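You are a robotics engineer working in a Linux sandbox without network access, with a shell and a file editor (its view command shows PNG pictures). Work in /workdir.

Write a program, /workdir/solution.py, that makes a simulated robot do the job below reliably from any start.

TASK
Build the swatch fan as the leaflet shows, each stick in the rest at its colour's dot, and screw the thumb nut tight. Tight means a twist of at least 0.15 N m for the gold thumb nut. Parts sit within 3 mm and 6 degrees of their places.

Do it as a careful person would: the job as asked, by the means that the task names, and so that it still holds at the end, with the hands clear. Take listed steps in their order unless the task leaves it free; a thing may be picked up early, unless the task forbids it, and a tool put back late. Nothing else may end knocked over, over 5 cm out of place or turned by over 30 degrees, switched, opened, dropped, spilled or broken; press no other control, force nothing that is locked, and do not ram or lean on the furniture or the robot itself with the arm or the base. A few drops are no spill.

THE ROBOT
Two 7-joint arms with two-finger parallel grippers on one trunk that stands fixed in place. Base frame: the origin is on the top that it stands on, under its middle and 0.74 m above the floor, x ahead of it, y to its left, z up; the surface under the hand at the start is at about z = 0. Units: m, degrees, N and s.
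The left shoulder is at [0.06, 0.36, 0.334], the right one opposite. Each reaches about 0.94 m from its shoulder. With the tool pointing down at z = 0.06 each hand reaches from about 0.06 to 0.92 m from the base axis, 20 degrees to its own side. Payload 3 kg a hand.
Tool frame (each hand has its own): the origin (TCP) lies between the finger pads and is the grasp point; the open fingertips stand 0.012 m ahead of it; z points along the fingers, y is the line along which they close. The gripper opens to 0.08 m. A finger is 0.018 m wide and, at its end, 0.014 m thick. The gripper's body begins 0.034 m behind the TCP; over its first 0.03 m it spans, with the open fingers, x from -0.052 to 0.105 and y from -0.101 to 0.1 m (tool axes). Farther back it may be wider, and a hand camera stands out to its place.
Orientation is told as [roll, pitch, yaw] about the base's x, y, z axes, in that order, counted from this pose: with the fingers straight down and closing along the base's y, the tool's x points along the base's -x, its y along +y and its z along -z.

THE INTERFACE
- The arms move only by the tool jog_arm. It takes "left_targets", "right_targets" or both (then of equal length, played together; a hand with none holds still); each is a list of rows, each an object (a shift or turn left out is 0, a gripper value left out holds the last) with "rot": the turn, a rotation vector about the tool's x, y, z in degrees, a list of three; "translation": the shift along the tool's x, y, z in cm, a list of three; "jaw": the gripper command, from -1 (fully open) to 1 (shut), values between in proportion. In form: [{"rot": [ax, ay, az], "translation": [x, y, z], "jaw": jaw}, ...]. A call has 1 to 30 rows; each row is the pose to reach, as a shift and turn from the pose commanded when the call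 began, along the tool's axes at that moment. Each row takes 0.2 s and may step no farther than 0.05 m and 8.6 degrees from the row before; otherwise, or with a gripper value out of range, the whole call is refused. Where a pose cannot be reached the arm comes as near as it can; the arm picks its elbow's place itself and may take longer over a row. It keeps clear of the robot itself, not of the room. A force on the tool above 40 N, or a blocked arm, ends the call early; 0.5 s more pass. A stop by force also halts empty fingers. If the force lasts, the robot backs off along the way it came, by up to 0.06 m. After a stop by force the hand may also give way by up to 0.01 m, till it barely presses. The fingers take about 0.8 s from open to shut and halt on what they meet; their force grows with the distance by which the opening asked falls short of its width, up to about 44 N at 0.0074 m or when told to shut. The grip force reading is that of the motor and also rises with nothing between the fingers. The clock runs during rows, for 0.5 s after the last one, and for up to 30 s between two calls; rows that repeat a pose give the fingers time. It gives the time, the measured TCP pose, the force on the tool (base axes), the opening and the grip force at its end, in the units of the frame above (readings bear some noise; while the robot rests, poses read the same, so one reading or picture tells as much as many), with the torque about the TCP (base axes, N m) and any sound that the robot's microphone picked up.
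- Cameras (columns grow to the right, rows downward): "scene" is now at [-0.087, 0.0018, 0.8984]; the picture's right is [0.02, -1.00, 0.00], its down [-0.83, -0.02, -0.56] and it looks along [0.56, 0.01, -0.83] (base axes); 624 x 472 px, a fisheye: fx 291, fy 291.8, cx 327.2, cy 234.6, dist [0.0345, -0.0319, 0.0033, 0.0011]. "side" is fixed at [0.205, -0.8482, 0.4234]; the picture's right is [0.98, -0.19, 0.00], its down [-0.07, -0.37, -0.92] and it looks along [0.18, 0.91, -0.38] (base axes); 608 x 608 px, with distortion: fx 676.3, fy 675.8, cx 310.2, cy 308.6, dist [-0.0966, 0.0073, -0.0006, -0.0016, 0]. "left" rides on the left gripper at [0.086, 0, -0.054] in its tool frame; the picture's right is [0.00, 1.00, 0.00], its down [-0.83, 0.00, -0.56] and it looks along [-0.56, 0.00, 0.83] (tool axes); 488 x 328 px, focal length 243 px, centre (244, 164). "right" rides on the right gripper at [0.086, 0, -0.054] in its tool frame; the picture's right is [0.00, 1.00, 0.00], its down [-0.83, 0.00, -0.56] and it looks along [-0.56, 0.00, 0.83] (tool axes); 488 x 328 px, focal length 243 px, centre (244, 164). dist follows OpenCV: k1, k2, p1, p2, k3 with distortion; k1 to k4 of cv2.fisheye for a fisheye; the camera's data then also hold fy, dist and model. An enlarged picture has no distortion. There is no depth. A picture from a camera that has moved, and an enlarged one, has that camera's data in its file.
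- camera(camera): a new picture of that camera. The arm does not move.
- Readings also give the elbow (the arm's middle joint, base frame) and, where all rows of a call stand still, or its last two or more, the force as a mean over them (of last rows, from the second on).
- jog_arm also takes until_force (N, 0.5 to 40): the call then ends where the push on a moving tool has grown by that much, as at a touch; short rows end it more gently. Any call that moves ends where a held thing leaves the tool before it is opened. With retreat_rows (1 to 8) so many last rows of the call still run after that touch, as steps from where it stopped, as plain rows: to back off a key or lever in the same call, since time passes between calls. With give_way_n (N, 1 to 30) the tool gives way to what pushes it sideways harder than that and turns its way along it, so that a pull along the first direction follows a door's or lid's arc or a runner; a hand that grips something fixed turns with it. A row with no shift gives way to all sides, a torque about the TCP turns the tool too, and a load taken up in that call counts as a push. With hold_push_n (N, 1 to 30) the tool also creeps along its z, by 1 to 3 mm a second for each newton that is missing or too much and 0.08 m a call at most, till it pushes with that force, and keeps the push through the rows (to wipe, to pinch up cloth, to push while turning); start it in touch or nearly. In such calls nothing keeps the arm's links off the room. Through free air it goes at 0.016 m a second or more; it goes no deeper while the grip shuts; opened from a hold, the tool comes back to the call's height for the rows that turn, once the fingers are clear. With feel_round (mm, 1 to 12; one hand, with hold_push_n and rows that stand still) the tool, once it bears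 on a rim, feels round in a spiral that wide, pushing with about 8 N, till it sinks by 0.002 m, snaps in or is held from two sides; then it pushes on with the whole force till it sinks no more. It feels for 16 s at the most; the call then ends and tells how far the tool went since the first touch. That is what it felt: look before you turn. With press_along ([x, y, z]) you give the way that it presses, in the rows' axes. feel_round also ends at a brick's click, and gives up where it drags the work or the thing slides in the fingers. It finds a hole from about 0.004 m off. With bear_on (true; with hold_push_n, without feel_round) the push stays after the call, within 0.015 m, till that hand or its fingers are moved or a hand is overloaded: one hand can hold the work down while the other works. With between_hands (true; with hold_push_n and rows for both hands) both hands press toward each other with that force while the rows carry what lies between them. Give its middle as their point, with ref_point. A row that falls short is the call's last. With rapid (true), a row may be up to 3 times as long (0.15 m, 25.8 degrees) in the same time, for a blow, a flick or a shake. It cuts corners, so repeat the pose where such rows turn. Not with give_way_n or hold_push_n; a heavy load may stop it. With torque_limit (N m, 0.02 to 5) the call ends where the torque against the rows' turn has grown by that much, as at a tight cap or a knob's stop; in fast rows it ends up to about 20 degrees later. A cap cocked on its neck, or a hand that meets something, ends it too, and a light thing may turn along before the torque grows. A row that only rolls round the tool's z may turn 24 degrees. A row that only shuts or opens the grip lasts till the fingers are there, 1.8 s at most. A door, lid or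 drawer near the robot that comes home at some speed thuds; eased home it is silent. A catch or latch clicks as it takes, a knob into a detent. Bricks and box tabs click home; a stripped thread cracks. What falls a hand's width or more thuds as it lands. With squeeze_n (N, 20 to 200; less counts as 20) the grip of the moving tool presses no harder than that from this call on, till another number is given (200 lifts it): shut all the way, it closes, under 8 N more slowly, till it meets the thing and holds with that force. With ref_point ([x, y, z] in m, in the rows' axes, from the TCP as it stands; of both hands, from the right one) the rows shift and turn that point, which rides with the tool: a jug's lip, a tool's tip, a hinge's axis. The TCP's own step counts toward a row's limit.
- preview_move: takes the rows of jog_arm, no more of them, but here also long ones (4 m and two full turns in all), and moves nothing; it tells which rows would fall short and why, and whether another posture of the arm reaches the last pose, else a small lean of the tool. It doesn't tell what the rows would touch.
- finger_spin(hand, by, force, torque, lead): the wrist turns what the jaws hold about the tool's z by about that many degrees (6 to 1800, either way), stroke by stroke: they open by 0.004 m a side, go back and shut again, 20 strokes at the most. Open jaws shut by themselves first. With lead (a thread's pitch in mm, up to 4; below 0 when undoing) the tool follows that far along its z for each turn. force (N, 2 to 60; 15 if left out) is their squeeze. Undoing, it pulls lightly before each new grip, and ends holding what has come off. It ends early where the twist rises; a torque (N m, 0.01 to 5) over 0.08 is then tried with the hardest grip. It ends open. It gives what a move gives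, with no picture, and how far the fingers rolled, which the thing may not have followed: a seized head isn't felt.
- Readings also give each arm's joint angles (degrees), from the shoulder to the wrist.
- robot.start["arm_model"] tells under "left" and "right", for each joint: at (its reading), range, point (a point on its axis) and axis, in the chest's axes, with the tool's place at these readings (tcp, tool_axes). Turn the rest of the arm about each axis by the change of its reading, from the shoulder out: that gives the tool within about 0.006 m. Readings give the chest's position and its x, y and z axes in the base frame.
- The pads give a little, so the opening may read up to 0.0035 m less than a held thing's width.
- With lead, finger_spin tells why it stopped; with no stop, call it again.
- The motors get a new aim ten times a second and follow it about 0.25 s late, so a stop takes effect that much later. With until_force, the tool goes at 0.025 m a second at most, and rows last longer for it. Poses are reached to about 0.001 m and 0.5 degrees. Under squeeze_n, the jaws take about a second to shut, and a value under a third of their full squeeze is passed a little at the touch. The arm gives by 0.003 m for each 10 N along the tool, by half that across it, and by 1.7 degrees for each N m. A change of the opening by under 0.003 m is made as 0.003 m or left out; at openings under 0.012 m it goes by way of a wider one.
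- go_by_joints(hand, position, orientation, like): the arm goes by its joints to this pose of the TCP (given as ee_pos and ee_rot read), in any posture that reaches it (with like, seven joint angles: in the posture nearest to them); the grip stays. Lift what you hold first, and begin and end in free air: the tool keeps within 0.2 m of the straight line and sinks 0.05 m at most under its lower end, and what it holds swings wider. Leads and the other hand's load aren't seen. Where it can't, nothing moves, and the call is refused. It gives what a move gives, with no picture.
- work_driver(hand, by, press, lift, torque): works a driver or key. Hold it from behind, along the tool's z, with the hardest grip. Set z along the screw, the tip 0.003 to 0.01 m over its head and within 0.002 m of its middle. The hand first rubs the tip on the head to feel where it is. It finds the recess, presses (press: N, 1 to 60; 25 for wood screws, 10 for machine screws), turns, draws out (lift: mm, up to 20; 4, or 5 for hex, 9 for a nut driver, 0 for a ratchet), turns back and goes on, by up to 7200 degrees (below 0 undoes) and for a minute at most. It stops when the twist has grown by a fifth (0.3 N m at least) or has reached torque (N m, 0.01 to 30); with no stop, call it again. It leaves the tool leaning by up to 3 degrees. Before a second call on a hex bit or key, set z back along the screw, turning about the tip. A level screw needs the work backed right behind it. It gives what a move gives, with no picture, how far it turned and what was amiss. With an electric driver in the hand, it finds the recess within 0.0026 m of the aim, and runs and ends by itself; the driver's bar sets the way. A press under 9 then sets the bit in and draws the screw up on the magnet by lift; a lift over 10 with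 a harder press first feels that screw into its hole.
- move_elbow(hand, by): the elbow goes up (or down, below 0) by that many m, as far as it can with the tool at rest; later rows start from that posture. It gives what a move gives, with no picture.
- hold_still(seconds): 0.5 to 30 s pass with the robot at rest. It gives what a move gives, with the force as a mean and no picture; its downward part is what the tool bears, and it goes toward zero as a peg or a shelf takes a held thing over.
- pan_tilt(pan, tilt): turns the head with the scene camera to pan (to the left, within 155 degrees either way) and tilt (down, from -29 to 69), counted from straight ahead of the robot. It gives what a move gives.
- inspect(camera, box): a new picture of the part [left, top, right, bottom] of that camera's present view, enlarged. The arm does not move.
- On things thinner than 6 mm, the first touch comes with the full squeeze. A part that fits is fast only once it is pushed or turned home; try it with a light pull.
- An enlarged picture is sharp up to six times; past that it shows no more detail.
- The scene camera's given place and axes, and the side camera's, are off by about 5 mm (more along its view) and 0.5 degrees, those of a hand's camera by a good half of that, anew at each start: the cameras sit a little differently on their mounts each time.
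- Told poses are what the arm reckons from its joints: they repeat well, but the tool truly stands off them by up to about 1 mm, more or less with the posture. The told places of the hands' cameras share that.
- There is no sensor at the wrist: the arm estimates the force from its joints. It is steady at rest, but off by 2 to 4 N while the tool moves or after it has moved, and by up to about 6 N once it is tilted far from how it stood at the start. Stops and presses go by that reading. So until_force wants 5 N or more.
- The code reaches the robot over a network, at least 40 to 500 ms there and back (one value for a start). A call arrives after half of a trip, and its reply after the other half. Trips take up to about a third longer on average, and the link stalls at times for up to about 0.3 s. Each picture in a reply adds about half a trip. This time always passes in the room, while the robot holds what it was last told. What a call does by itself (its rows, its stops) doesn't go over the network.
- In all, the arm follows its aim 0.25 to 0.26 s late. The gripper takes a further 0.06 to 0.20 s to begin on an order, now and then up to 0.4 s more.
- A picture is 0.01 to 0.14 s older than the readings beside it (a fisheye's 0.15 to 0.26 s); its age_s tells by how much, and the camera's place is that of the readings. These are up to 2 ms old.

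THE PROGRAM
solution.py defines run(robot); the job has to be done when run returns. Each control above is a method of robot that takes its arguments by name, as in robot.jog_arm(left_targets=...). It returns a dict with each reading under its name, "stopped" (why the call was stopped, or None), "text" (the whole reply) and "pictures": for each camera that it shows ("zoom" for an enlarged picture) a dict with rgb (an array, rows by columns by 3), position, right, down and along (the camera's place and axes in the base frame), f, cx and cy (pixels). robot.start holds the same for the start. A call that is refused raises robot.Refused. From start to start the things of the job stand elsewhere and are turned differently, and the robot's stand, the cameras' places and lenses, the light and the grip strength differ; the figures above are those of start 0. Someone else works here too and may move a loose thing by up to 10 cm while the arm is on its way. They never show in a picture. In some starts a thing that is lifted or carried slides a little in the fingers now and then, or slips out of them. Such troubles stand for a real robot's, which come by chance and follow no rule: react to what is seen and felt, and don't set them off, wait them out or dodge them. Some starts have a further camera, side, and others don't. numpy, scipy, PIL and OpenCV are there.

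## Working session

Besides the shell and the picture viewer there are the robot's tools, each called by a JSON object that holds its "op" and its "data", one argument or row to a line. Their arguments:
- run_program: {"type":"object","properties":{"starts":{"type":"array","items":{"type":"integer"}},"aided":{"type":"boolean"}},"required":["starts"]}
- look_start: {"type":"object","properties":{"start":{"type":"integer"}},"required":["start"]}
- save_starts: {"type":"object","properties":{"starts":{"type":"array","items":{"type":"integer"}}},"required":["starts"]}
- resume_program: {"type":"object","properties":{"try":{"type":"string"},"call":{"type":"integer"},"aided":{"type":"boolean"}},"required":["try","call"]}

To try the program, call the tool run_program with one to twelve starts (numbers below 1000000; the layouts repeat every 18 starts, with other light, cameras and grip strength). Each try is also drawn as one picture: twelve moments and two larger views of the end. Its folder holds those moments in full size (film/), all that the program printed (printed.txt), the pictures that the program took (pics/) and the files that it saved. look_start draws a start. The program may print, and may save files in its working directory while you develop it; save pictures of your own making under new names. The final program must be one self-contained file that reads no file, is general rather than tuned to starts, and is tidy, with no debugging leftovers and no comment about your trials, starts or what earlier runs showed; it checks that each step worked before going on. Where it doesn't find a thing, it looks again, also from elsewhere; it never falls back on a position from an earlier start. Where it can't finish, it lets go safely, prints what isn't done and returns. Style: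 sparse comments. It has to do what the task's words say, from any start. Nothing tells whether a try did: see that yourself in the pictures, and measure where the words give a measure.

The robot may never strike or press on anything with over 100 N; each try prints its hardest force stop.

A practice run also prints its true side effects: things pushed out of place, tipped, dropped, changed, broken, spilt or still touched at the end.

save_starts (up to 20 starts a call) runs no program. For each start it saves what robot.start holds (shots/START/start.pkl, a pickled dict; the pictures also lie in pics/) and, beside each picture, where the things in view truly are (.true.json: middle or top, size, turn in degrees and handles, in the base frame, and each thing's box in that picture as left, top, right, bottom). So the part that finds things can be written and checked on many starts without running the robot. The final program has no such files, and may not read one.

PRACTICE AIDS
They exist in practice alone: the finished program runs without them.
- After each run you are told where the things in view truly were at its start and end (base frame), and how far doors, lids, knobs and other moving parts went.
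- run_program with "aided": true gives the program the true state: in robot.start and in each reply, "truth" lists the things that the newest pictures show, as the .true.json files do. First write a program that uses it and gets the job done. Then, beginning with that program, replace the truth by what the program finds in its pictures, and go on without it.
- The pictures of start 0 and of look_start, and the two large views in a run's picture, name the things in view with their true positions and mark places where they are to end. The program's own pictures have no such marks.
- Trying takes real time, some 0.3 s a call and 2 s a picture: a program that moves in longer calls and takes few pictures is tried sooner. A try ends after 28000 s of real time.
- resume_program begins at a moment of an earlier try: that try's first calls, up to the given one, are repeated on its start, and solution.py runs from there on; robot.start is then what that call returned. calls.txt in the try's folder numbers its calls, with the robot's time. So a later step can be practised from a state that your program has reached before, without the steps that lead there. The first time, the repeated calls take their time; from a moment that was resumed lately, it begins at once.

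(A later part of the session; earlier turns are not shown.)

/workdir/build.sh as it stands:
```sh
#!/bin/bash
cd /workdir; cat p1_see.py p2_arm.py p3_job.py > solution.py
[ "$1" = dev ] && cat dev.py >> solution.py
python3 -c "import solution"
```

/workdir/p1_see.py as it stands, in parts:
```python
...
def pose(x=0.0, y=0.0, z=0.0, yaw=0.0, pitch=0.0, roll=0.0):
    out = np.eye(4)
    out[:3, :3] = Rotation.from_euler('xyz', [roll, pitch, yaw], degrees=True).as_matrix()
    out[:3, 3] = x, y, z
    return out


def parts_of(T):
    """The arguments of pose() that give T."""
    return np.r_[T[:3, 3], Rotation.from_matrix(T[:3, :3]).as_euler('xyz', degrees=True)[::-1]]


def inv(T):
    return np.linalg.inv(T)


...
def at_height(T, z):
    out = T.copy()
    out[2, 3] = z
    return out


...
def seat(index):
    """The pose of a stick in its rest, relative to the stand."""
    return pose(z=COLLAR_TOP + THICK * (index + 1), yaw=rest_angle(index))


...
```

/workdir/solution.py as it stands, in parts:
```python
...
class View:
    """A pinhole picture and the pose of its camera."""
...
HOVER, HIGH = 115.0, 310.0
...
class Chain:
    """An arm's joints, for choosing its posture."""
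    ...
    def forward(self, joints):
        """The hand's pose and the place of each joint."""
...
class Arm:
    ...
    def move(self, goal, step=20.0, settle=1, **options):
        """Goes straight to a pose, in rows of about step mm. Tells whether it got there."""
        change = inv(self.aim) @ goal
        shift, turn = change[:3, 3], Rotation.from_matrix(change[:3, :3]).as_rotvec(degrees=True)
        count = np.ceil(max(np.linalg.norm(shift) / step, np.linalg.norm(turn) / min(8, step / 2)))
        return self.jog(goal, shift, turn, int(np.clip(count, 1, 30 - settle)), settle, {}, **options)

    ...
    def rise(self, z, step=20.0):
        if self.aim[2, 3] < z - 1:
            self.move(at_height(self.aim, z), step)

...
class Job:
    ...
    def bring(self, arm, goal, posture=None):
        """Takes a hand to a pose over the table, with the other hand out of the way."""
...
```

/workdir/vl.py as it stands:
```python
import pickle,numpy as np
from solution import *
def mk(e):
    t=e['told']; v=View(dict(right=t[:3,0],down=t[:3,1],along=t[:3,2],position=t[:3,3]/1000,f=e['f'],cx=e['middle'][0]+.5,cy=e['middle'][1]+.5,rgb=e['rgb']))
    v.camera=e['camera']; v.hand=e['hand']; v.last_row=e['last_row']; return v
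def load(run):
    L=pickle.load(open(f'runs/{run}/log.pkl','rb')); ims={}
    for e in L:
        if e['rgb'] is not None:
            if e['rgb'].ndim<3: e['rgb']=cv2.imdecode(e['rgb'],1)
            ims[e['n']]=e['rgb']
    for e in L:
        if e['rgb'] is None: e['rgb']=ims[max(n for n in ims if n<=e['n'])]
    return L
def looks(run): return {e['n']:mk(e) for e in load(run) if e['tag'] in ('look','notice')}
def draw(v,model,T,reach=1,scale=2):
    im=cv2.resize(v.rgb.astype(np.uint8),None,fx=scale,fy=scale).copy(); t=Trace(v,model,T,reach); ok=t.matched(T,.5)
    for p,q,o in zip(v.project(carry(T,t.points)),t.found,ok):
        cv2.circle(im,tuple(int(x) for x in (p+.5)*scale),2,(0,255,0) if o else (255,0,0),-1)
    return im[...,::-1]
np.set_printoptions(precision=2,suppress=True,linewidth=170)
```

```bash
cd /workdir && cat > an13.py <<'E'
import sys
from vl import *
for run in sys.argv[1:]:
    L=load(run); print(run)
    stand=None; prev=None
    for i,e in enumerate(L):
        if e['tag']=='stand': stand=e['T']; seated=e['seated']
        if e['tag']=='tip': tip=e['r'][0]; prev='tip'
        if e['tag']=='held' and prev=='tip':
            prev=None
            H=e['hand']; T=e['T']; held=inv(H)@T
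            S=pose(*tip[:2],0,parts_of(stand)[3])
            goal=S@at_height(seat(seated),64)@inv(held)
            d=parts_of(inv(goal)@H)
            print(e['n'],seated,'hand err (hand frame) xyz,yaw,pitch,roll',d,'eye',T[:3,3]-[*tip[:2],64],'pos',H[:2,3],'yaw',round(parts_of(H)[3]))
E
python3 an13.py 021_start7 021_start14 021_start5 021_start15
```

```text
021_start7
44 0 hand err (hand frame) xyz,yaw,pitch,roll [ 1.31 -0.05  0.72 -0.26 -0.37 -0.06] eye [ 0.18 -1.53 -0.26] pos [323.42  43.7 ] yaw -91
50 0 hand err (hand frame) xyz,yaw,pitch,roll [ 1.34 -0.09  0.36 -0.25 -0.3  -0.05] eye [ 0.13 -1.42 -0.53] pos [323.43  43.7 ] yaw -91
56 0 hand err (hand frame) xyz,yaw,pitch,roll [ 1.35 -0.02  0.39 -0.3  -0.32 -0.05] eye [ 0.26 -1.44 -0.53] pos [323.41  43.69] yaw -91
62 0 hand err (hand frame) xyz,yaw,pitch,roll [ 1.34 -0.15  0.6   0.01 -0.17 -0.07] eye [-0.22 -1.48 -0.14] pos [323.29  43.55] yaw -91
90 0 hand err (hand frame) xyz,yaw,pitch,roll [ 1.5  -0.15  0.47 -0.04 -0.11  0.14] eye [-0.03 -1.55 -0.47] pos [323.13  42.99] yaw -91
96 0 hand err (hand frame) xyz,yaw,pitch,roll [ 1.21  0.27  0.54 -0.03 -0.1   0.15] eye [ 0.39 -1.34 -0.26] pos [323.56  43.21] yaw -91
102 0 hand err (hand frame) xyz,yaw,pitch,roll [ 1.38 -0.03  0.7  -0.07 -0.05  0.17] eye [ 0.14 -1.56 -0.13] pos [323.42  43.02] yaw -91
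110 0 hand err (hand frame) xyz,yaw,pitch,roll [ 1.25 -0.67  0.9  -0.05 -0.08  0.16] eye [-0.52 -1.54  0.06] pos [322.85  43.2 ] yaw -91
138 0 hand err (hand frame) xyz,yaw,pitch,roll [ 1.49  0.06  0.97 -0.15 -0.24  0.07] eye [ 0.23 -1.81 -0.19] pos [323.47  42.83] yaw -91
144 0 hand err (hand frame) xyz,yaw,pitch,roll [ 1.66 -0.12  0.65 -0.17 -0.17  0.05] eye [ 0.06 -1.79 -0.46] pos [323.23  43.15] yaw -91
150 0 hand err (hand frame) xyz,yaw,pitch,roll [ 1.35 -0.23  0.13 -0.23 -0.17  0.1 ] eye [ 0.05 -1.26 -0.76] pos [323.25  43.33] yaw -91
161 0 hand err (hand frame) xyz,yaw,pitch,roll [ 1.39  0.04  0.07  0.02  0.1  -0.01] eye [-0.01 -1.26 -0.44] pos [323.54  44.2 ] yaw -91
190 1 hand err (hand frame) xyz,yaw,pitch,roll [ 1.27  0.6  -0.08  0.05 -0.25 -0.13] eye [-0.1  -1.4  -0.41] pos [294.2   50.32] yaw -116
196 1 hand err (hand frame) xyz,yaw,pitch,roll [ 1.36  0.6   0.33  0.04 -0.26 -0.11] eye [-0.14 -1.49 -0.01] pos [294.01  50.11] yaw -116
202 1 hand err (hand frame) xyz,yaw,pitch,roll [ 1.1   0.25 -0.15  0.01 -0.24 -0.12] eye [-0.3  -1.11 -0.46] pos [293.91  50.51] yaw -116
232 2 hand err (hand frame) xyz,yaw,pitch,roll [ 1.45  0.85 -0.24 -0.21  0.01  0.02] eye [-0.43 -1.77 -0.23] pos [270.29  69.08] yaw -141
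238 2 hand err (hand frame) xyz,yaw,pitch,roll [ 1.96  0.24 -0.13 -0.24 -0.02  0.02] eye [-1.18 -1.65 -0.15] pos [269.58  69.09] yaw -141
248 2 hand err (hand frame) xyz,yaw,pitch,roll [ 1.55  0.43  0.59 -0.31  0.01  0.04] eye [-0.7  -1.61  0.59] pos [269.77  68.99] yaw -141
254 2 hand err (hand frame) xyz,yaw,pitch,roll [ 1.4   0.6  -0.43 -0.26 -0.02  0.03] eye [-0.51 -1.6  -0.46] pos [270.07  69.11] yaw -141
282 2 hand err (hand frame) xyz,yaw,pitch,roll [ 0.99  0.69  0.39  0.14 -0.23  0.08] eye [-0.49 -1.12 -0.12] pos [269.63  69.02] yaw -141
332 2 hand err (hand frame) xyz,yaw,pitch,roll [-0.36  0.33 -0.21 -0.2   0.01 -0.02] eye [ 0.66 -0.19 -0.13] pos [271.66  70.48] yaw -141
368 3 hand err (hand frame) xyz,yaw,pitch,roll [ 1.65  0.62  0.6   0.14  0.01 -0.  ] eye [-1.55 -0.89 -0.31] pos [255.58  95.71] yaw -166
374 3 hand err (hand frame) xyz,yaw,pitch,roll [ 1.32  0.45 -0.1   0.16  0.04 -0.02] eye [-0.98 -0.53 -0.71] pos [256.37  96.02] yaw -166
408 3 hand err (hand frame) xyz,yaw,pitch,roll [ 1.09  0.47  0.69  0.01 -0.24  0.16] eye [-1.12 -0.85 -0.05] pos [256.7  95.9] yaw -166
414 3 hand err (hand frame) xyz,yaw,pitch,roll [ 1.19  0.36  0.31  0.03 -0.22  0.13] eye [-1.11 -0.69 -0.41] pos [256.68  95.93] yaw -166
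422 3 hand err (hand frame) xyz,yaw,pitch,roll [ 1.01  0.02  0.69 -0.   -0.24  0.14] eye [-1.16 -0.4  -0.03] pos [256.48  96.42] yaw -166
431 3 hand err (hand frame) xyz,yaw,pitch,roll [ 1.03  1.08  0.91  0.07 -0.39 -0.02] eye [-1.03 -1.29  0.04] pos [257.09  95.19] yaw -166
461 3 hand err (hand frame) xyz,yaw,pitch,roll [ 1.49  0.67  0.59  0.23 -0.2  -0.15] eye [-1.48 -0.72 -0.47] pos [256.24  95.54] yaw -166
469 3 hand err (hand frame) xyz,yaw,pitch,roll [ 1.45  0.65  0.68  0.19 -0.19 -0.11] eye [-1.48 -0.77 -0.35] pos [256.36  95.83] yaw -166
475 3 hand err (hand frame) xyz,yaw,pitch,roll [ 1.39  0.22  0.41  0.18 -0.19 -0.11] eye [-1.4  -0.31 -0.56] pos [256.17  96.04] yaw -166
481 3 hand err (hand frame) xyz,yaw,pitch,roll [ 1.82  0.52  0.04  0.14 -0.18 -0.09] eye [-1.5  -0.7  -1.08] pos [255.96  95.77] yaw -166
511 3 hand err (hand frame) xyz,yaw,pitch,roll [ 1.42  0.33  0.47 -0.22 -0.31 -0.13] eye [-1.35 -0.86 -0.49] pos [255.63  95.94] yaw -166
517 3 hand err (hand frame) xyz,yaw,pitch,roll [ 1.43  0.49  0.14 -0.23 -0.3  -0.14] eye [-1.2  -1.   -0.77] pos [255.73  95.44] yaw -166
523 3 hand err (hand frame) xyz,yaw,pitch,roll [ 1.52  0.51  0.39 -0.28 -0.27 -0.12] eye [-1.35 -1.12 -0.54] pos [255.84  95.45] yaw -166
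531 3 hand err (hand frame) xyz,yaw,pitch,roll [ 0.67  0.55  0.25 -0.3  -0.27 -0.09] eye [-0.51 -0.99 -0.35] pos [256.54  95.83] yaw -166
567 4 hand err (hand frame) xyz,yaw,pitch,roll [-0.1   0.8   0.57  0.18 -0.02  0.06] eye [-0.01 -0.59  0.54] pos [257.12 125.63] yaw 169
597 5 hand err (hand frame) xyz,yaw,pitch,roll [-0.59  0.77  0.49  0.19  0.11 -0.09] eye [ 0.17 -0.78  0.62] pos [268.97 152.99] yaw 144
629 6 hand err (hand frame) xyz,yaw,pitch,roll [-0.76  0.62  0.01 -0.2  -0.11 -0.22] eye [-0.36 -1.06 -0.12] pos [290.62 172.83] yaw 119
021_start14
44 0 hand err (hand frame) xyz,yaw,pitch,roll [ 0.6  -0.17 -0.37 -0.02 -0.02  0.12] eye [ 0.37  0.5  -0.39] pos [248.16  24.29] yaw 67
95 1 hand err (hand frame) xyz,yaw,pitch,roll [-0.08 -0.16 -1.62  0.19 -0.92 -0.07] eye [ 0.06 -0.49 -2.69] pos [273.53   7.04] yaw 42
127 2 hand err (hand frame) xyz,yaw,pitch,roll [ 0.36  0.    0.41  0.1  -0.31  0.12] eye [ 0.52  0.12 -0.15] pos [290.03 -18.78] yaw 17
163 3 hand err (hand frame) xyz,yaw,pitch,roll [ 0.06 -0.09 -0.31 -0.08  0.14 -0.1 ] eye [ 0.05  0.   -0.14] pos [289.85 -49.56] yaw -8
193 4 hand err (hand frame) xyz,yaw,pitch,roll [ 0.42  0.39  0.17  0.25  0.21 -0.08] eye [ 0.38 -0.16  0.42] pos [279.85 -77.74] yaw -33
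228 5 hand err (hand frame) xyz,yaw,pitch,roll [0.02 0.95 0.55 0.22 0.25 0.13] eye [0.59 0.37 0.86] pos [261.26 -98.37] yaw -58
258 6 hand err (hand frame) xyz,yaw,pitch,roll [ 0.23  1.34  0.64 -0.04  0.09  0.2 ] eye [ 1.58 -0.3   0.56] pos [ 233.99 -110.67] yaw -83
264 6 hand err (hand frame) xyz,yaw,pitch,roll [0.75 1.76 0.48 0.05 0.1  0.16] eye [ 1.92 -0.63  0.17] pos [ 234.3  -110.97] yaw -83
270 6 hand err (hand frame) xyz,yaw,pitch,roll [0.11 1.56 0.85 0.05 0.02 0.15] eye [ 1.68 -0.31  0.71] pos [ 234.29 -110.68] yaw -83
276 6 hand err (hand frame) xyz,yaw,pitch,roll [0.3  1.49 0.8  0.06 0.04 0.16] eye [ 1.62 -0.45  0.6 ] pos [ 234.32 -110.77] yaw -83
304 6 hand err (hand frame) xyz,yaw,pitch,roll [-0.01  1.57  0.85  0.13  0.11  0.07] eye [ 1.53 -0.2   0.88] pos [ 234.23 -110.1 ] yaw -83
310 6 hand err (hand frame) xyz,yaw,pitch,roll [0.2  1.54 0.69 0.12 0.16 0.09] eye [ 1.53 -0.3   0.7 ] pos [ 234.24 -110.17] yaw -83
316 6 hand err (hand frame) xyz,yaw,pitch,roll [0.47 1.04 0.87 0.15 0.15 0.07] eye [ 1.03 -0.69  0.72] pos [ 233.95 -110.59] yaw -83
348 6 hand err (hand frame) xyz,yaw,pitch,roll [ 0.43  1.3   0.55  0.03 -0.19 -0.03] eye [ 1.33 -0.51  0.04] pos [ 234.35 -110.61] yaw -83
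354 6 hand err (hand frame) xyz,yaw,pitch,roll [ 0.02  1.29  0.77  0.06 -0.18 -0.04] eye [ 1.25 -0.27  0.43] pos [ 234.16 -110.19] yaw -83
386 6 hand err (hand frame) xyz,yaw,pitch,roll [ 0.47  1.4   1.15 -0.06  0.06  0.16] eye [ 1.69 -0.76  0.84] pos [ 234.37 -110.75] yaw -83
392 6 hand err (hand frame) xyz,yaw,pitch,roll [0.97 1.61 0.76 0.02 0.02 0.11] eye [ 1.82 -0.99  0.21] pos [ 234.68 -110.76] yaw -83
400 6 hand err (hand frame) xyz,yaw,pitch,roll [0.1  0.89 1.02 0.1  0.06 0.06] eye [ 0.9  -0.47  0.91] pos [ 233.96 -110.64] yaw -83
432 6 hand err (hand frame) xyz,yaw,pitch,roll [ 0.16  1.22  0.68  0.13 -0.02 -0.12] eye [ 1.06 -0.35  0.5 ] pos [ 234.35 -109.95] yaw -82
464 6 hand err (hand frame) xyz,yaw,pitch,roll [-0.08  1.18  0.76  0.3  -0.3  -0.12] eye [ 0.82 -0.17  0.37] pos [ 234.08 -109.75] yaw -83
473 6 hand err (hand frame) xyz,yaw,pitch,roll [ 0.41  1.38  0.55  0.11 -0.1  -0.23] eye [ 1.19 -0.47  0.25] pos [ 234.3  -109.76] yaw -83
504 6 hand err (hand frame) xyz,yaw,pitch,roll [ 0.08  1.74  0.55 -0.07 -0.06 -0.07] eye [1.81 0.15 0.48] pos [ 235.25 -108.94] yaw -83
510 6 hand err (hand frame) xyz,yaw,pitch,roll [ 0.36  1.45  0.23 -0.07 -0.03 -0.07] eye [ 1.56 -0.16  0.19] pos [ 234.95 -109.23] yaw -83
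516 6 hand err (hand frame) xyz,yaw,pitch,roll [-0.15  1.65  0.45 -0.06 -0.06 -0.08] eye [1.68 0.37 0.37] pos [ 235.24 -108.83] yaw -83
522 6 hand err (hand frame) xyz,yaw,pitch,roll [-0.31  1.41  0.76 -0.07 -0.01 -0.07] eye [1.44 0.5  0.75] pos [ 234.74 -108.93] yaw -83
549 6 hand err (hand frame) xyz,yaw,pitch,roll [ 0.59  1.33  0.8  -0.01 -0.08  0.04] eye [ 1.43 -0.56  0.57] pos [ 234.43 -110.4 ] yaw -83
555 6 hand err (hand frame) xyz,yaw,pitch,roll [ 0.43  1.43  0.26  0.01 -0.09  0.03] eye [ 1.47 -0.3   0.06] pos [ 234.62 -110.12] yaw -83
561 6 hand err (hand frame) xyz,yaw,pitch,roll [ 0.14  1.13  0.31  0.01 -0.14  0.04] eye [ 1.15 -0.07  0.11] pos [ 234.13 -109.9 ] yaw -83
021_start5
47 0 hand err (hand frame) xyz,yaw,pitch,roll [ 0.43 -0.22  0.59 -0.09 -0.16 -0.07] eye [0.24 0.38 0.39] pos [292.37 185.34] yaw 71
79 1 hand err (hand frame) xyz,yaw,pitch,roll [ 0.17  0.22  0.42  0.1  -0.03 -0.15] eye [0.14 0.21 0.35] pos [317.94 169.66] yaw 46
111 2 hand err (hand frame) xyz,yaw,pitch,roll [ 0.51 -0.11  0.45 -0.18  0.01  0.3 ] eye [0.47 0.41 0.35] pos [335.03 144.52] yaw 21
157 3 hand err (hand frame) xyz,yaw,pitch,roll [-0.32  0.07  0.54  0.17 -0.22  0.  ] eye [-0.18 -0.12  0.33] pos [338.82 115.25] yaw -3
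195 4 hand err (hand frame) xyz,yaw,pitch,roll [-0.14  0.13  0.2  -0.03 -0.11  0.21] eye [-0.02  0.23  0.07] pos [331.15  85.74] yaw -28
231 5 hand err (hand frame) xyz,yaw,pitch,roll [-0.1   1.04  0.66 -0.06 -0.26  0.13] eye [0.84 0.74 0.34] pos [312.7   64.16] yaw -53
264 6 hand err (hand frame) xyz,yaw,pitch,roll [ 0.37  1.04  0.74  0.07 -0.14  0.34] eye [ 1.27 -0.39  0.38] pos [285.79  49.82] yaw -78
270 6 hand err (hand frame) xyz,yaw,pitch,roll [ 0.24  1.65  0.8  -0.1  -0.04 -0.08] eye [ 1.79 -0.16  0.6 ] pos [286.38  50.07] yaw -78
276 6 hand err (hand frame) xyz,yaw,pitch,roll [-0.1   1.59  1.22 -0.1  -0.06 -0.07] eye [ 1.7  -0.02  1.1 ] pos [286.28  50.47] yaw -78
282 6 hand err (hand frame) xyz,yaw,pitch,roll [ 0.    1.36  0.83 -0.13 -0.06 -0.05] eye [ 1.51 -0.01  0.69] pos [286.08  50.18] yaw -78
311 6 hand err (hand frame) xyz,yaw,pitch,roll [-0.19  1.25  0.69  0.2  -0.21  0.  ] eye [1.07 0.01 0.44] pos [286.12  50.18] yaw -78
345 6 hand err (hand frame) xyz,yaw,pitch,roll [-0.24  1.74  0.77  0.15 -0.27 -0.14] eye [1.48 0.21 0.48] pos [286.65  50.03] yaw -78
351 6 hand err (hand frame) xyz,yaw,pitch,roll [ 0.09  1.93  0.37  0.15 -0.32 -0.15] eye [ 1.7   0.08 -0.08] pos [286.85  49.92] yaw -78
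359 6 hand err (hand frame) xyz,yaw,pitch,roll [-0.1   1.23  0.67  0.15 -0.23 -0.15] eye [1.   0.02 0.38] pos [286.22  49.75] yaw -78
021_start15
45 0 hand err (hand frame) xyz,yaw,pitch,roll [0.05 0.43 0.   0.1  0.01 0.11] eye [-0.3   0.14  0.01] pos [238.18  71.87] yaw 73
92 1 hand err (hand frame) xyz,yaw,pitch,roll [-0.39  0.25  0.39 -0.3   0.07  0.22] eye [-0.71  0.22  0.54] pos [263.41  56.88] yaw 48
125 2 hand err (hand frame) xyz,yaw,pitch,roll [-0.32  0.28  0.18 -0.16 -0.07  0.2 ] eye [-0.48  0.33  0.09] pos [281.13  32.82] yaw 23
162 3 hand err (hand frame) xyz,yaw,pitch,roll [ 0.26  0.41  0.02 -0.05 -0.24 -0.13] eye [ 0.3   0.37 -0.38] pos [289.82   3.4 ] yaw -2
197 4 hand err (hand frame) xyz,yaw,pitch,roll [-0.14  0.66  0.02  0.25 -0.12  0.09] eye [ 0.05  0.38 -0.12] pos [281.4  -25.48] yaw -27
229 4 hand err (hand frame) xyz,yaw,pitch,roll [ 0.46  0.6  -0.21 -0.14  0.05 -0.05] eye [ 0.69  0.48 -0.23] pos [281.96 -25.88] yaw -27
264 5 hand err (hand frame) xyz,yaw,pitch,roll [ 0.39  0.29  0.01  0.02 -0.25  0.03] eye [ 0.47 -0.16 -0.3 ] pos [262.2  -49.54] yaw -52
295 6 hand err (hand frame) xyz,yaw,pitch,roll [ 2.2   0.52 -1.6  -0.03  0.03  0.03] eye [ 0.81 -0.96 -2.45] pos [235.11 -64.08] yaw -77
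```

```bash
cd /workdir && cat > an14.py <<'E'
import sys,re
from vl import *
for run in sys.argv[1:]:
    L={e['n']:e for e in load(run) if e['tag']=='look'}; print(run)
    for l in open(f'runs/{run}/printed.txt'):
        m=re.match(r'  # (\d+) jog_arm (\w+) \S+ (\[.*?\]) (\[.*?\])',l)
        if m and int(m[1])+1 in L:
            T=pose(*1000*np.array(eval(m[3])),*eval(m[4])[::-1]); H=L[int(m[1])+1]['hand']
            print(m[1],m[2],parts_of(inv(T)@H),'yaw',eval(m[4])[2])
E
python3 an14.py 021_start7 021_start14 021_start5 021_start15; grep -n -A12 "red left 30" runs/021_start14/printed.txt | cut -c1-200 | head -60
```

```text
021_start7
285 left [ 1.47  0.32  0.14  0.02 -0.07 -0.02] yaw -140.7
377 left [ 1.55  0.64  0.22  0.   -0.06  0.03] yaw -165.8
423 left [ 1.46  0.97  0.09 -0.03 -0.13  0.02] yaw -165.5
534 left [ 1.51  0.6   0.02 -0.03 -0.05  0.04] yaw -165.8
668 left [ 0.12 -0.38 -0.09 -0.05  0.03 -0.  ] yaw -30.1
021_start14
319 left [ 0.54  1.29  0.79  0.03 -0.06 -0.07] yaw -83.0
357 left [ 0.49  1.42  0.49 -0.05 -0.04 -0.01] yaw -82.9
435 left [ 0.29  1.79  0.37 -0.02 -0.06 -0.01] yaw -82.6
021_start5
314 left [ 0.02  1.54  0.36  0.06 -0.04  0.05] yaw -78.4
407 left [ 0.16  1.06  0.23  0.05 -0.05  0.  ] yaw -59.9
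021_start15
200 right [ 0.39  0.53  0.    0.09 -0.03 -0.01] yaw -26.8
232 right [0.42 0.58 0.16 0.05 0.01 0.01] yaw -26.9
328 left [-0.24  0.49  0.17 -0.1  -0.05  0.03] yaw 0.2
112:CHOOSE red left 30 {'l22': 6.2, 'l30': 1.9, 'r0': 18.6, 'r12': 9.3}
113-   stick 241 [197.45 259.4   20.8   -8.28   1.43]
114-   stick 243 [197.35 259.45  20.84  -8.21   1.19]
115-   stick 245 [197.2  259.48  20.11  -8.19   0.46]
116-   pinch 247 10.0 42.7
117-   held 248 [71.03  0.96  8.4   0.28 29.68] eye [-25.08 298.11  59.05]
118-   held 252 [71.1   0.85  8.31  0.08 29.76] eye [  0.87   0.54 107.24]
119-   stand 252 [222.84 -40.36   0.37  -7.73]
120-   held 254 [71.04  0.86  8.41  0.12 29.67] eye [17.26  2.09 70.4 ]
121-   stand 254 [222.82 -40.36  -0.07  -7.7 ]
122-   tip 255 [-0.1  0.4  0. ] 0.69
123-   held 258 [71.05  0.86  8.36  0.05 29.67] eye [ 1.58 -0.3  64.56]
124-   held 260 [71.05  0.83  8.38  0.07 29.71] eye [17.54  2.   70.28]
--
137:CHOOSE red left 30 {'l22': 7.3, 'l30': 2.4, 'r0': 18.5, 'r12': 9.3}
138-   stick 287 [197.12 258.45  22.19  -8.07   2.63]
139-   stick 289 [196.95 258.5   20.78  -8.06   0.98]
140-   stick 291 [196.62 258.54  20.38  -8.07   0.68]
141-   pinch 293 10.0 42.8
142-   held 294 [70.7   0.99  8.55 -0.01 29.23] eye [-26.21 298.14  60.18]
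143-   held 298 [70.75  0.82  8.48 -0.18 29.31] eye [  1.2   -0.56 107.11]
144-   stand 298 [222.57 -40.64   0.19  -7.76]
145-   held 300 [70.72  0.84  8.56 -0.1  29.34] eye [17.34  1.7  70.71]
146-   stand 300 [222.9  -40.24   0.13  -7.7 ]
147-   tip 301 [-0.1  0.4  0. ] 0.7
148-   held 304 [70.73  0.85  8.5  -0.15 29.24] eye [ 1.53 -0.2  64.88]
149-   held 306 [70.73  0.83  8.52 -0.12 29.24] eye [17.18  2.13 70.08]
--
163:CHOOSE red left 30 {'l22': 7.3, 'l30': 2.4, 'r0': 18.5, 'r12': 9.3}
164-   stick 331 [197.6  258.63  22.43  -7.84   2.57]
165-   stick 333 [197.49 258.57  20.92  -7.81   0.74]
166-   stick 335 [197.39 258.66  20.43  -7.87   0.57]
167-   pinch 337 10.0 43.0
168-   held 338 [70.77  1.01  8.24  0.28 29.55] eye [-26.08 297.82  60.14]
169-   held 342 [70.79  0.89  8.21  0.1  29.51] eye [  1.62   0.03 107.04]
170-   stand 342 [222.89 -40.48   0.26  -7.7 ]
171-   held 344 [70.78  0.86  8.27  0.08 29.6 ] eye [17.32  1.44 69.58]
172-   stand 344 [223.06 -40.43  -0.11  -7.64]
173-   tip 345 [-0.   0.4  0. ] 0.7
174-   held 348 [70.8   0.86  8.18 -0.01 29.54] eye [ 1.33 -0.51 64.04]
175-   held 350 [70.8   0.85  8.25 -0.   29.64] eye [17.67  1.91 70.15]
--
185:CHOOSE red left 30 {'l22': 7.3, 'l30': 2.4, 'r0': 18.5, 'r12': 9.3}
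186-   stick 369 [197.38 258.71  21.75  -8.07   2.24]
187-   stick 371 [197.25 258.92  20.67  -8.06   0.96]
188-   stick 373 [197.2  258.83  20.36  -8.13   0.41]
189-   pinch 375 10.0 42.8
190-   held 376 [70.58  0.99  8.47  0.34 29.68] eye [-25.92 298.31  59.77]
191-   held 380 [70.66  0.91  8.46  0.17 29.72] eye [  1.02  -1.16 106.64]
192-   stand 380 [223.08 -40.45   0.15  -7.67]
193-   held 382 [70.63  0.91  8.55  0.21 29.87] eye [17.67  2.18 70.41]
194-   stand 382 [222.98 -40.34   0.03  -7.64]
195-   tip 383 [-0.1  0.3  0. ] 0.69
196-   held 386 [70.62  0.93  8.49  0.14 29.64] eye [ 1.69 -0.76 64.84]
197-   held 388 [70.61  0.92  8.53  0.16 29.68] eye [17.73  1.68 70.36]
--
210:CHOOSE red left 30 {'l22': 7.3, 'l30': 2.4, 'r0': 18.6, 'r12': 9.3}
211-   stick 415 [197.64 258.19  22.07  -7.83   2.32]
212-   stick 417 [197.2  258.39  20.79  -7.75   0.98]
213-   stick 419 [197.27 258.41  19.97  -7.83   0.5 ]
```

```bash
cd /workdir && ls runs/021_start14 runs/021_start14/pics | head -30; sed -n 250,262p runs/021_start14/calls.txt | cut -c1-300; python3 - <<'E'
import pickle,numpy as np
from solution import *
np.set_printoptions(precision=2,suppress=True)
for s in (0,5,7,14,15):
    st=pickle.load(open(f'shots/{s}/start.pkl','rb'))
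    for n in ('left','right'):
        T=pose(*1000*np.array(st[n+'_ee_pos']),*st[n+'_ee_rot'][::-1]); v=View(st['pictures'][n])
        print(s,n,parts_of(inv(T)@v.told))
E
```

```text
runs/021_start14:
calls.txt
film
film.png
log.pkl
pics
printed.txt
solution.py

runs/021_start14/pics:
000_left.json
000_left.png
000_right.json
000_right.png
000_scene.json
000_scene.png
000_side.json
000_side.png
001_left.json
001_left.png
002_right.json
002_right.png
008_zoom.json
008_zoom.png
009_zoom.json
009_zoom.png
011_zoom.json
011_zoom.png
012_zoom.json
012_zoom.png
250 390.2 s go_by_joints
251 391.9 s go_by_joints
252 392.3 s camera
253 395.4 s jog_arm
254 395.6 s camera
255 396.1 s inspect
256 398.2 s jog_arm
257 400.5 s jog_arm
258 400.8 s camera
259 402.5 s jog_arm
260 402.8 s camera
261 403.2 s inspect
262 405.4 s jog_arm
0 left [-85.5   -0.25  53.6   89.96   0.07 145.75]
0 right [-86.3    0.2   53.6   90.02   0.06 145.72]
5 left [-85.4   -0.45  53.5   89.94   0.05 145.79]
5 right [-86.     0.2   53.6   89.99   0.08 145.77]
7 left [-86.7   -0.6   53.8   90.    -0.   145.83]
7 right [-86.1   -0.5   53.9   89.98   0.   145.78]
14 left [-85.7   -0.55  53.5   90.04   0.02 145.78]
14 right [-86.1    0.25  53.8   90.09   0.04 145.85]
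15 left [-86.2   -0.8   53.6   90.14   0.05 145.81]
15 right [-86.1   -0.3   53.6   90.07   0.04 145.78]
```

```bash
cd /workdir && ./build.sh dev && cat >> solution.py <<'E'

def _run(robot):
    job = Job(robot); out = []
    for arm in job.arms:
        arm.rise(HIGH); arm.move(arm.rest, 35)
    for arm in job.arms:
        s = arm.side
        for x, y, z, yaw, pitch in [(300, 0, 200, 0, 0), (300, 0, 200, -70*s, 0), (300, 0, 200, -150*s, 0), (300, 0, 200, 70*s, 0), (300, -250*s, 130, 0, 0), (300, -250*s, 130, -150*s, 0), (330, 300*s, 130, 0, 22), (250, -100*s, 130, -80*s, 22), (250, 0, 130, 0, 0)]:
            job.bring(arm, pose(x, y, z, yaw, pitch))
            for k in range(3):
                if k: arm.move(arm.aim @ pose(z=5))
                r = robot.camera(camera=arm.name)
                v = View(r['pictures'][arm.name])
                out.append((arm.name, arm.aim, arm.pose, v.told, {k: r[k] for k in r if k not in ('pictures', 'text')}))
    pickle.dump(out, open('mount.pkl', 'wb'))
E
```

```text
(no output)
```

{"op": "run_program", "data": {
  "starts": [5,14]
}}

```text
start 5: the program ran to its end; ended at 139 s after 139 calls; force stops 0; side effects: none; picture: runs/022_start5/film.png
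truly, at the start (base frame, m): swatch stand middle [0.322, 0.115, 0.028], turned -93.0 degrees; purple display stick middle [0.339, 0.358, 0.019], turned -91.0 degrees; blue display stick middle [0.299, -0.132, 0.019], turned -89.0 degrees; teal display stick middle [0.3, -0.174, 0.019], turned -89.0 degrees; green display stick middle [0.341, 0.442, 0.019], turned -91.0 degrees; yellow display stick middle [0.338, 0.316, 0.019], turned -91.0 degrees; orange display stick middle [0.299, -0.09, 0.019], turned -89.0 degrees; red display stick middle [0.34, 0.4, 0.019], turned -91.0 degrees; gold thumb nut middle [0.296, -0.216, 0.015], turned 91.0 degrees; swatch fan leaflet middle [0.546, 0.028, 0.133], turned -93.0 degrees; parts board middle [0.34, 0.379, 0.009], turned -91.0 degrees; parts board middle [0.3, -0.153, 0.009], turned -89.0 degrees; purple towel middle [0.368, 0.614, 0.023], its own corners [[0.29, 0.678, 0.003], [0.362, 0.561, 0.002], [0.479, 0.557, 0.003], [0.333, 0.696, 0.011]], 25% lying open
truly, at the end (base frame, m): swatch stand middle [0.322, 0.115, 0.028], turned -93.0 degrees; purple display stick middle [0.339, 0.358, 0.019], turned -91.0 degrees; blue display stick middle [0.299, -0.132, 0.019], turned -89.0 degrees; teal display stick middle [0.3, -0.174, 0.019], turned -89.0 degrees; green display stick middle [0.341, 0.442, 0.019], turned -91.0 degrees; yellow display stick middle [0.338, 0.316, 0.019], turned -91.0 degrees; orange display stick middle [0.299, -0.09, 0.019], turned -89.0 degrees; red display stick middle [0.34, 0.4, 0.019], turned -91.0 degrees; gold thumb nut middle [0.296, -0.216, 0.015], turned 91.0 degrees; parts board middle [0.3, -0.153, 0.009], turned -89.0 degrees; swatch fan leaflet middle [0.546, 0.028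, 0.133], turned -93.0 degrees; parts board middle [0.34, 0.379, 0.009], turned -91.0 degrees; purple towel middle [0.368, 0.614, 0.023], its own corners [[0.29, 0.678, 0.003], [0.362, 0.561, 0.002], [0.479, 0.557, 0.003], [0.333, 0.696, 0.011]], 25% lying open
END t None calls 139

start 14: the program ran to its end; ended at 166 s after 139 calls; force stops 0; side effects: none; picture: runs/022_start14/film.png
truly, at the start (base frame, m): swatch stand middle [0.274, -0.047, 0.028], turned -98.0 degrees; purple display stick middle [0.249, 0.21, 0.019], turned -98.0 degrees; blue display stick middle [0.241, -0.292, 0.019], turned -86.0 degrees; teal display stick middle [0.245, -0.334, 0.019], turned -86.0 degrees; green display stick middle [0.261, 0.293, 0.019], turned -98.0 degrees; yellow display stick middle [0.243, 0.168, 0.019], turned -98.0 degrees; orange display stick middle [0.238, -0.25, 0.019], turned -86.0 degrees; red display stick middle [0.255, 0.251, 0.019], turned -98.0 degrees; gold thumb nut middle [0.244, -0.376, 0.015], turned 94.0 degrees; swatch fan leaflet middle [0.54, -0.098, 0.133], turned -80.0 degrees; parts board middle [0.253, 0.231, 0.009], turned -98.0 degrees; parts board middle [0.244, -0.313, 0.009], turned -86.0 degrees
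truly, at the end (base frame, m): swatch stand middle [0.274, -0.047, 0.028], turned -98.0 degrees; purple display stick middle [0.249, 0.21, 0.019], turned -98.0 degrees; blue display stick middle [0.241, -0.292, 0.019], turned -86.0 degrees; teal display stick middle [0.245, -0.334, 0.019], turned -86.0 degrees; green display stick middle [0.261, 0.293, 0.019], turned -98.0 degrees; yellow display stick middle [0.243, 0.168, 0.019], turned -98.0 degrees; orange display stick middle [0.238, -0.25, 0.019], turned -86.0 degrees; red display stick middle [0.255, 0.251, 0.019], turned -98.0 degrees; gold thumb nut middle [0.244, -0.376, 0.015], turned 94.0 degrees; parts board middle [0.253, 0.231, 0.009], turned -98.0 degrees; swatch fan leaflet middle [0.553, -0.087, 0.133], turned -83.0 degrees; parts board middle [0.244, -0.313, 0.009], turned -86.0 degrees; purple towel middle [0.318, 0.464, 0.023], its own corners [[0.24, 0.528, 0.003], [0.312, 0.411, 0.002], [0.429, 0.407, 0.003], [0.284, 0.546, 0.011]], 25% lying open
END t None calls 139
```

```bash
cd /workdir && cat > an15.py <<'E'
import pickle,sys
from vl import *
for run in ('022_start5','022_start14'):
    D=pickle.load(open(f'runs/{run}/mount.pkl','rb'))
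    print(D[0][4].keys())
    for name in ('left','right'):
        d=[x for x in D if x[0]==name]
        A=np.vstack([np.c_[x[2][:3,:3],-np.eye(3)] for x in d]); y=np.concatenate([x[3][:3,3]-x[2][:3,3] for x in d])
        sol=np.linalg.lstsq(A,y,rcond=None)[0]; print(run,name,'m,b',sol,'res',(A@sol-y).reshape(-1,3).std(0))
        M=np.array([-86,0,53.7])
        for x in d:
            h=x[3][:3,3]-x[2][:3,:3]@M
            print('  ',parts_of(x[1]).round(),'read-cam',x[2][:3,3]-h,'cam-aim',h-x[1][:3,3],x[4]['chest position'],x[4]['chest axes'][0])
E
python3 an15.py | head -70
```

```text
dict_keys(['stopped', 'taken'])
022_start5 left m,b [-86.23   0.02  54.17  -0.8    0.53   0.73] res [0.13 0.18 0.13]Traceback (most recent call last):
  File "/workdir/an15.py", line 13, in <module>
    print('  ',parts_of(x[1]).round(),'read-cam',x[2][:3,3]-h,'cam-aim',h-x[1][:3,3],x[4]['chest position'],x[4]['chest axes'][0])
                                                                                     ~~~~^^^^^^^^^^^^^^^^^^
KeyError: 'chest position'
```

View /workdir/runs/022_start14/film.png

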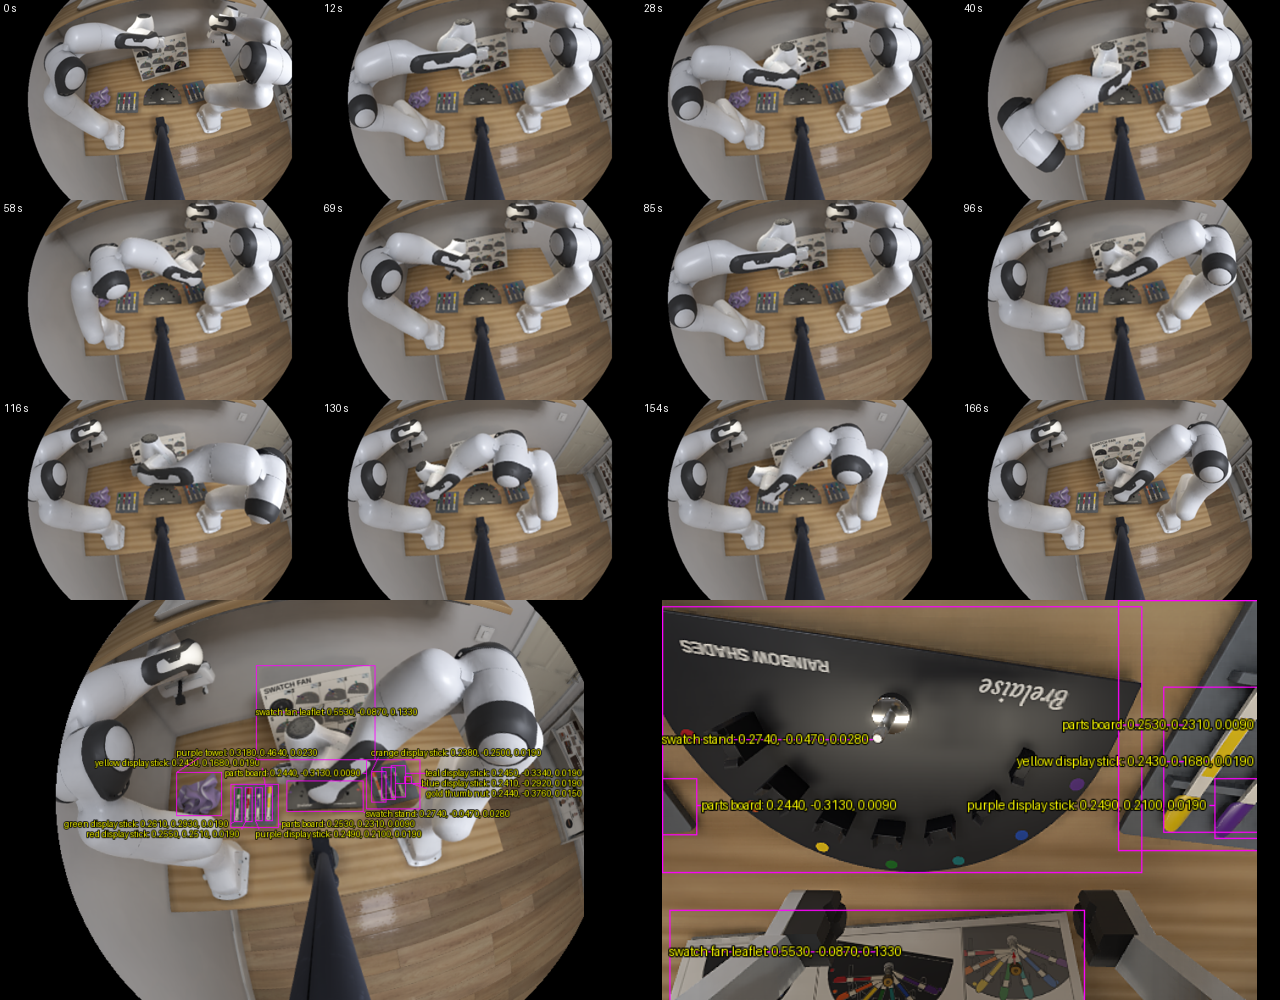

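```bash
cd /workdir && sed -i "s/,x\[4\]\['chest position'\],x\[4\]\['chest axes'\]\[0\])/)/" an15.py && python3 an15.py | grep -v '^   ' ; python3 an15.py | sed -n 2,30p
```

```text
dict_keys(['stopped', 'taken'])
022_start5 left m,b [-86.23   0.02  54.17  -0.8    0.53   0.73] res [0.13 0.18 0.13]
022_start5 right m,b [-86.18   0.04  53.99  -0.21  -0.16   0.39] res [0.16 0.16 0.16]
dict_keys(['stopped', 'taken'])
022_start14 left m,b [-86.2    0.05  54.22  -0.74   0.45   0.75] res [0.17 0.22 0.17]
022_start14 right m,b [-86.2    0.05  54.23  -0.1   -0.13   0.55] res [0.2  0.14 0.15]
022_start5 left m,b [-86.23   0.02  54.17  -0.8    0.53   0.73] res [0.13 0.18 0.13]
   [300.   0. 200.   0.   0.   0.] read-cam [-0.8   0.55  0.2 ] cam-aim [ 1.   -0.45 -0.1 ]
   [300.   0. 205.   0.   0.   0.] read-cam [-0.7   0.55  0.2 ] cam-aim [ 0.8  -0.25  0.  ]
   [300.   0. 210.   0.   0.   0.] read-cam [-0.8   0.65  0.2 ] cam-aim [ 0.9  -0.45 -0.1 ]
   [300.   0. 200. -70.   0.   0.] read-cam [-0.7   0.36  0.15] cam-aim [ 0.6   0.04 -0.15]
   [300.   0. 205. -70.   0.   0.] read-cam [-0.86 -0.03  0.1 ] cam-aim [ 0.76  0.03 -0.1 ]
   [300.   0. 210. -70.   0.   0.] read-cam [-0.67  0.4   0.2 ] cam-aim [ 0.77 -0.2   0.1 ]
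   [ 300.    0.  200. -150.    0.    0.] read-cam [-0.98  0.48  0.25] cam-aim [ 0.18 -0.48 -0.35]
   [ 300.    0.  205. -150.    0.    0.] read-cam [-0.85  0.51  0.15] cam-aim [ 0.65  0.09 -0.05]
   [ 300.    0.  210. -150.    0.    0.] read-cam [-0.95  0.41  0.15] cam-aim [ 0.75 -0.11 -0.25]
   [300.   0. 200.  70.   0.   0.] read-cam [-0.52  0.82 -0.05] cam-aim [ 0.72 -0.82 -0.25]
   [300.   0. 205.  70.   0.   0.] read-cam [-0.8   0.52  0.15] cam-aim [ 1.   -0.42 -0.05]
   [300.   0. 210.  70.   0.   0.] read-cam [-0.6   0.82  0.25] cam-aim [ 0.9  -0.52 -0.15]
   [ 300. -250.  130.    0.    0.    0.] read-cam [-0.3   0.62  0.2 ] cam-aim [ 0.7  -0.22 -0.1 ]
   [ 300. -250.  135.    0.    0.    0.] read-cam [-0.59  0.21  0.35] cam-aim [ 0.79 -0.11 -0.45]
   [ 300. -250.  140.    0.    0.    0.] read-cam [-0.6   0.51  0.5 ] cam-aim [ 0.8  -0.11 -0.1 ]
   [ 300. -250.  130. -150.    0.    0.] read-cam [-1.21  0.21  0.25] cam-aim [ 0.31 -0.21 -0.15]
   [ 300. -250.  135. -150.    0.    0.] read-cam [-1.2   0.45  0.45] cam-aim [ 0.5  -0.15 -0.25]
   [ 300. -250.  140. -150.    0.    0.] read-cam [-1.06  0.57  0.45] cam-aim [ 1.46 -0.57 -0.45]
   [330. 300. 130.   0.  22.   0.] read-cam [-0.92  0.49  0.31] cam-aim [ 1.12 -1.29 -0.21]
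   [332. 300. 135.   0.  22.   0.] read-cam [-0.62  0.9   0.11] cam-aim [ 0.65 -0.6  -0.34]
   [334. 300. 139.   0.  22.   0.] read-cam [-0.72  0.5   0.21] cam-aim [ 1.28 -0.5   0.12]
   [ 250. -100.  130.  -80.   22.    0.] read-cam [-0.76  0.14  0.3 ] cam-aim [ 0.46 -0.04 -0.2 ]
   [ 250. -102.  135.  -80.   22.    0.] read-cam [-0.7   0.58  0.4 ] cam-aim [ 0.17 -0.14 -0.53]
   [ 251. -104.  139.  -80.   22.    0.] read-cam [-0.8   0.78  0.1 ] cam-aim [ 0.94 -0.59  0.13]
   [250.   0. 130.   0.   0.   0.] read-cam [-0.61  0.23  0.25] cam-aim [ 0.81 -0.13 -0.15]
   [250.   0. 135.   0.   0.   0.] read-cam [-0.61  0.59  0.35] cam-aim [ 0.51 -0.49 -0.25]
   [250.   0. 140.   0.   0.   0.] read-cam [-0.41  0.59  0.45] cam-aim [ 0.41 -0.09 -0.35]
022_start5 right m,b [-86.18   0.04  53.99  -0.21  -0.16   0.39] res [0.16 0.16 0.16]
```

```bash
cd /workdir && python3 - <<'E'
import pickle,numpy as np,glob
from solution import *
np.set_printoptions(precision=2,suppress=True)
for s in range(18):
    st=pickle.load(open(f'shots/{s}/start.pkl','rb')); out=[]
    for n in ('left','right'):
        T=pose(*1000*np.array(st[n+'_ee_pos']),*st[n+'_ee_rot'][::-1]); v=View(st['pictures'][n])
        c=Chain(st,n,1); F=c.forward(c.at)[0]
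        out+=[parts_of(inv(T)@v.told)[:3],parts_of(inv(F)@v.told)[:3]]
    print(s,*out,st['chest position'])
E
```

```text
0 [-85.5   -0.25  53.6 ] [-85.72  -0.13  53.47] [-86.3   0.2  53.6] [-86.19   0.4   53.52] [0.0001, -0.0, 0.3341]
1 [-86.6   0.4  53.5] [-86.61   0.32  53.48] [-86.3   0.1  53.8] [-86.18   0.02  53.73] [-0.0, 0.0, 0.334]
2 [-87.1    0.15  53.7 ] [-86.9    0.47  53.6 ] [-86.1   -0.25  53.7 ] [-86.08   0.01  53.73] [0.0, -0.0001, 0.334]
3 [-85.4  -0.3  53.7] [-85.61  -0.44  53.48] [-86.19   0.11  53.65] [-86.37   0.21  53.48] [0.0002, 0.0001, 0.3342]
4 [-85.6  -0.1  53.7] [-85.71  -0.1   53.69] [-85.98   0.41  53.55] [-86.14   0.2   53.81] [0.0001, -0.0, 0.3339]
5 [-85.4   -0.45  53.5 ] [-85.42  -0.13  53.67] [-86.    0.2  53.6] [-85.88   0.47  53.63] [-0.0002, -0.0001, 0.3339]
6 [-86.5   0.5  53.5] [-86.49   0.83  53.51] [-86.59  -0.4   53.55] [-86.27  -0.08  53.79] [-0.0001, 0.0001, 0.3339]
7 [-86.7  -0.6  53.8] [-86.82  -0.65  53.47] [-86.1  -0.5  53.9] [-86.09  -0.47  53.82] [0.0001, 0.0001, 0.334]
8 [-85.4   0.1  53.8] [-85.72  -0.12  53.47] [-86.2   0.1  53.7] [-86.52  -0.03  53.57] [0.0002, 0.0002, 0.334]
9 [-85.2   0.   53.5] [-85.48   0.07  53.33] [-86.2    0.15  53.5 ] [-86.37   0.17  53.34] [0.0002, 0.0, 0.3341]
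10 [-85.9   0.8  53.5] [-86.02   0.73  53.47] [-86.29  -0.3   53.35] [-86.11  -0.22  53.43] [-0.0001, 0.0002, 0.334]
11 [-87.    -0.19  53.6 ] [-87.21   0.04  53.78] [-86.41  -0.05  53.75] [-86.45  -0.15  53.78] [0.0001, -0.0, 0.3338]
12 [-85.5    0.25  53.3 ] [-85.42   0.16  53.17] [-86.1    0.19  53.8 ] [-85.77   0.32  53.64] [-0.0001, -0.0, 0.3341]
13 [-86.8   0.   53.7] [-86.88   0.61  53.63] [-86.    -0.15  53.9 ] [-86.11   0.08  53.89] [0.0001, -0.0001, 0.334]
14 [-85.7   -0.55  53.5 ] [-85.57  -0.3   53.44] [-86.1    0.25  53.8 ] [-85.84   0.56  53.83] [-0.0001, 0.0, 0.334]
15 [-86.2  -0.8  53.6] [-86.14  -0.46  53.43] [-86.1  -0.3  53.6] [-85.8    0.18  53.6 ] [-0.0001, -0.0001, 0.334]
16 [-86.9   -0.25  53.7 ] [-87.01  -0.13  53.68] [-86.3  -0.1  53.8] [-85.99  -0.07  53.72] [0.0, -0.0, 0.334]
17 [-86.4  -0.8  53.7] [-86.22  -0.66  53.37] [-86.   -0.2  53.8] [-85.69  -0.07  53.71] [-0.0002, 0.0001, 0.3341]
```

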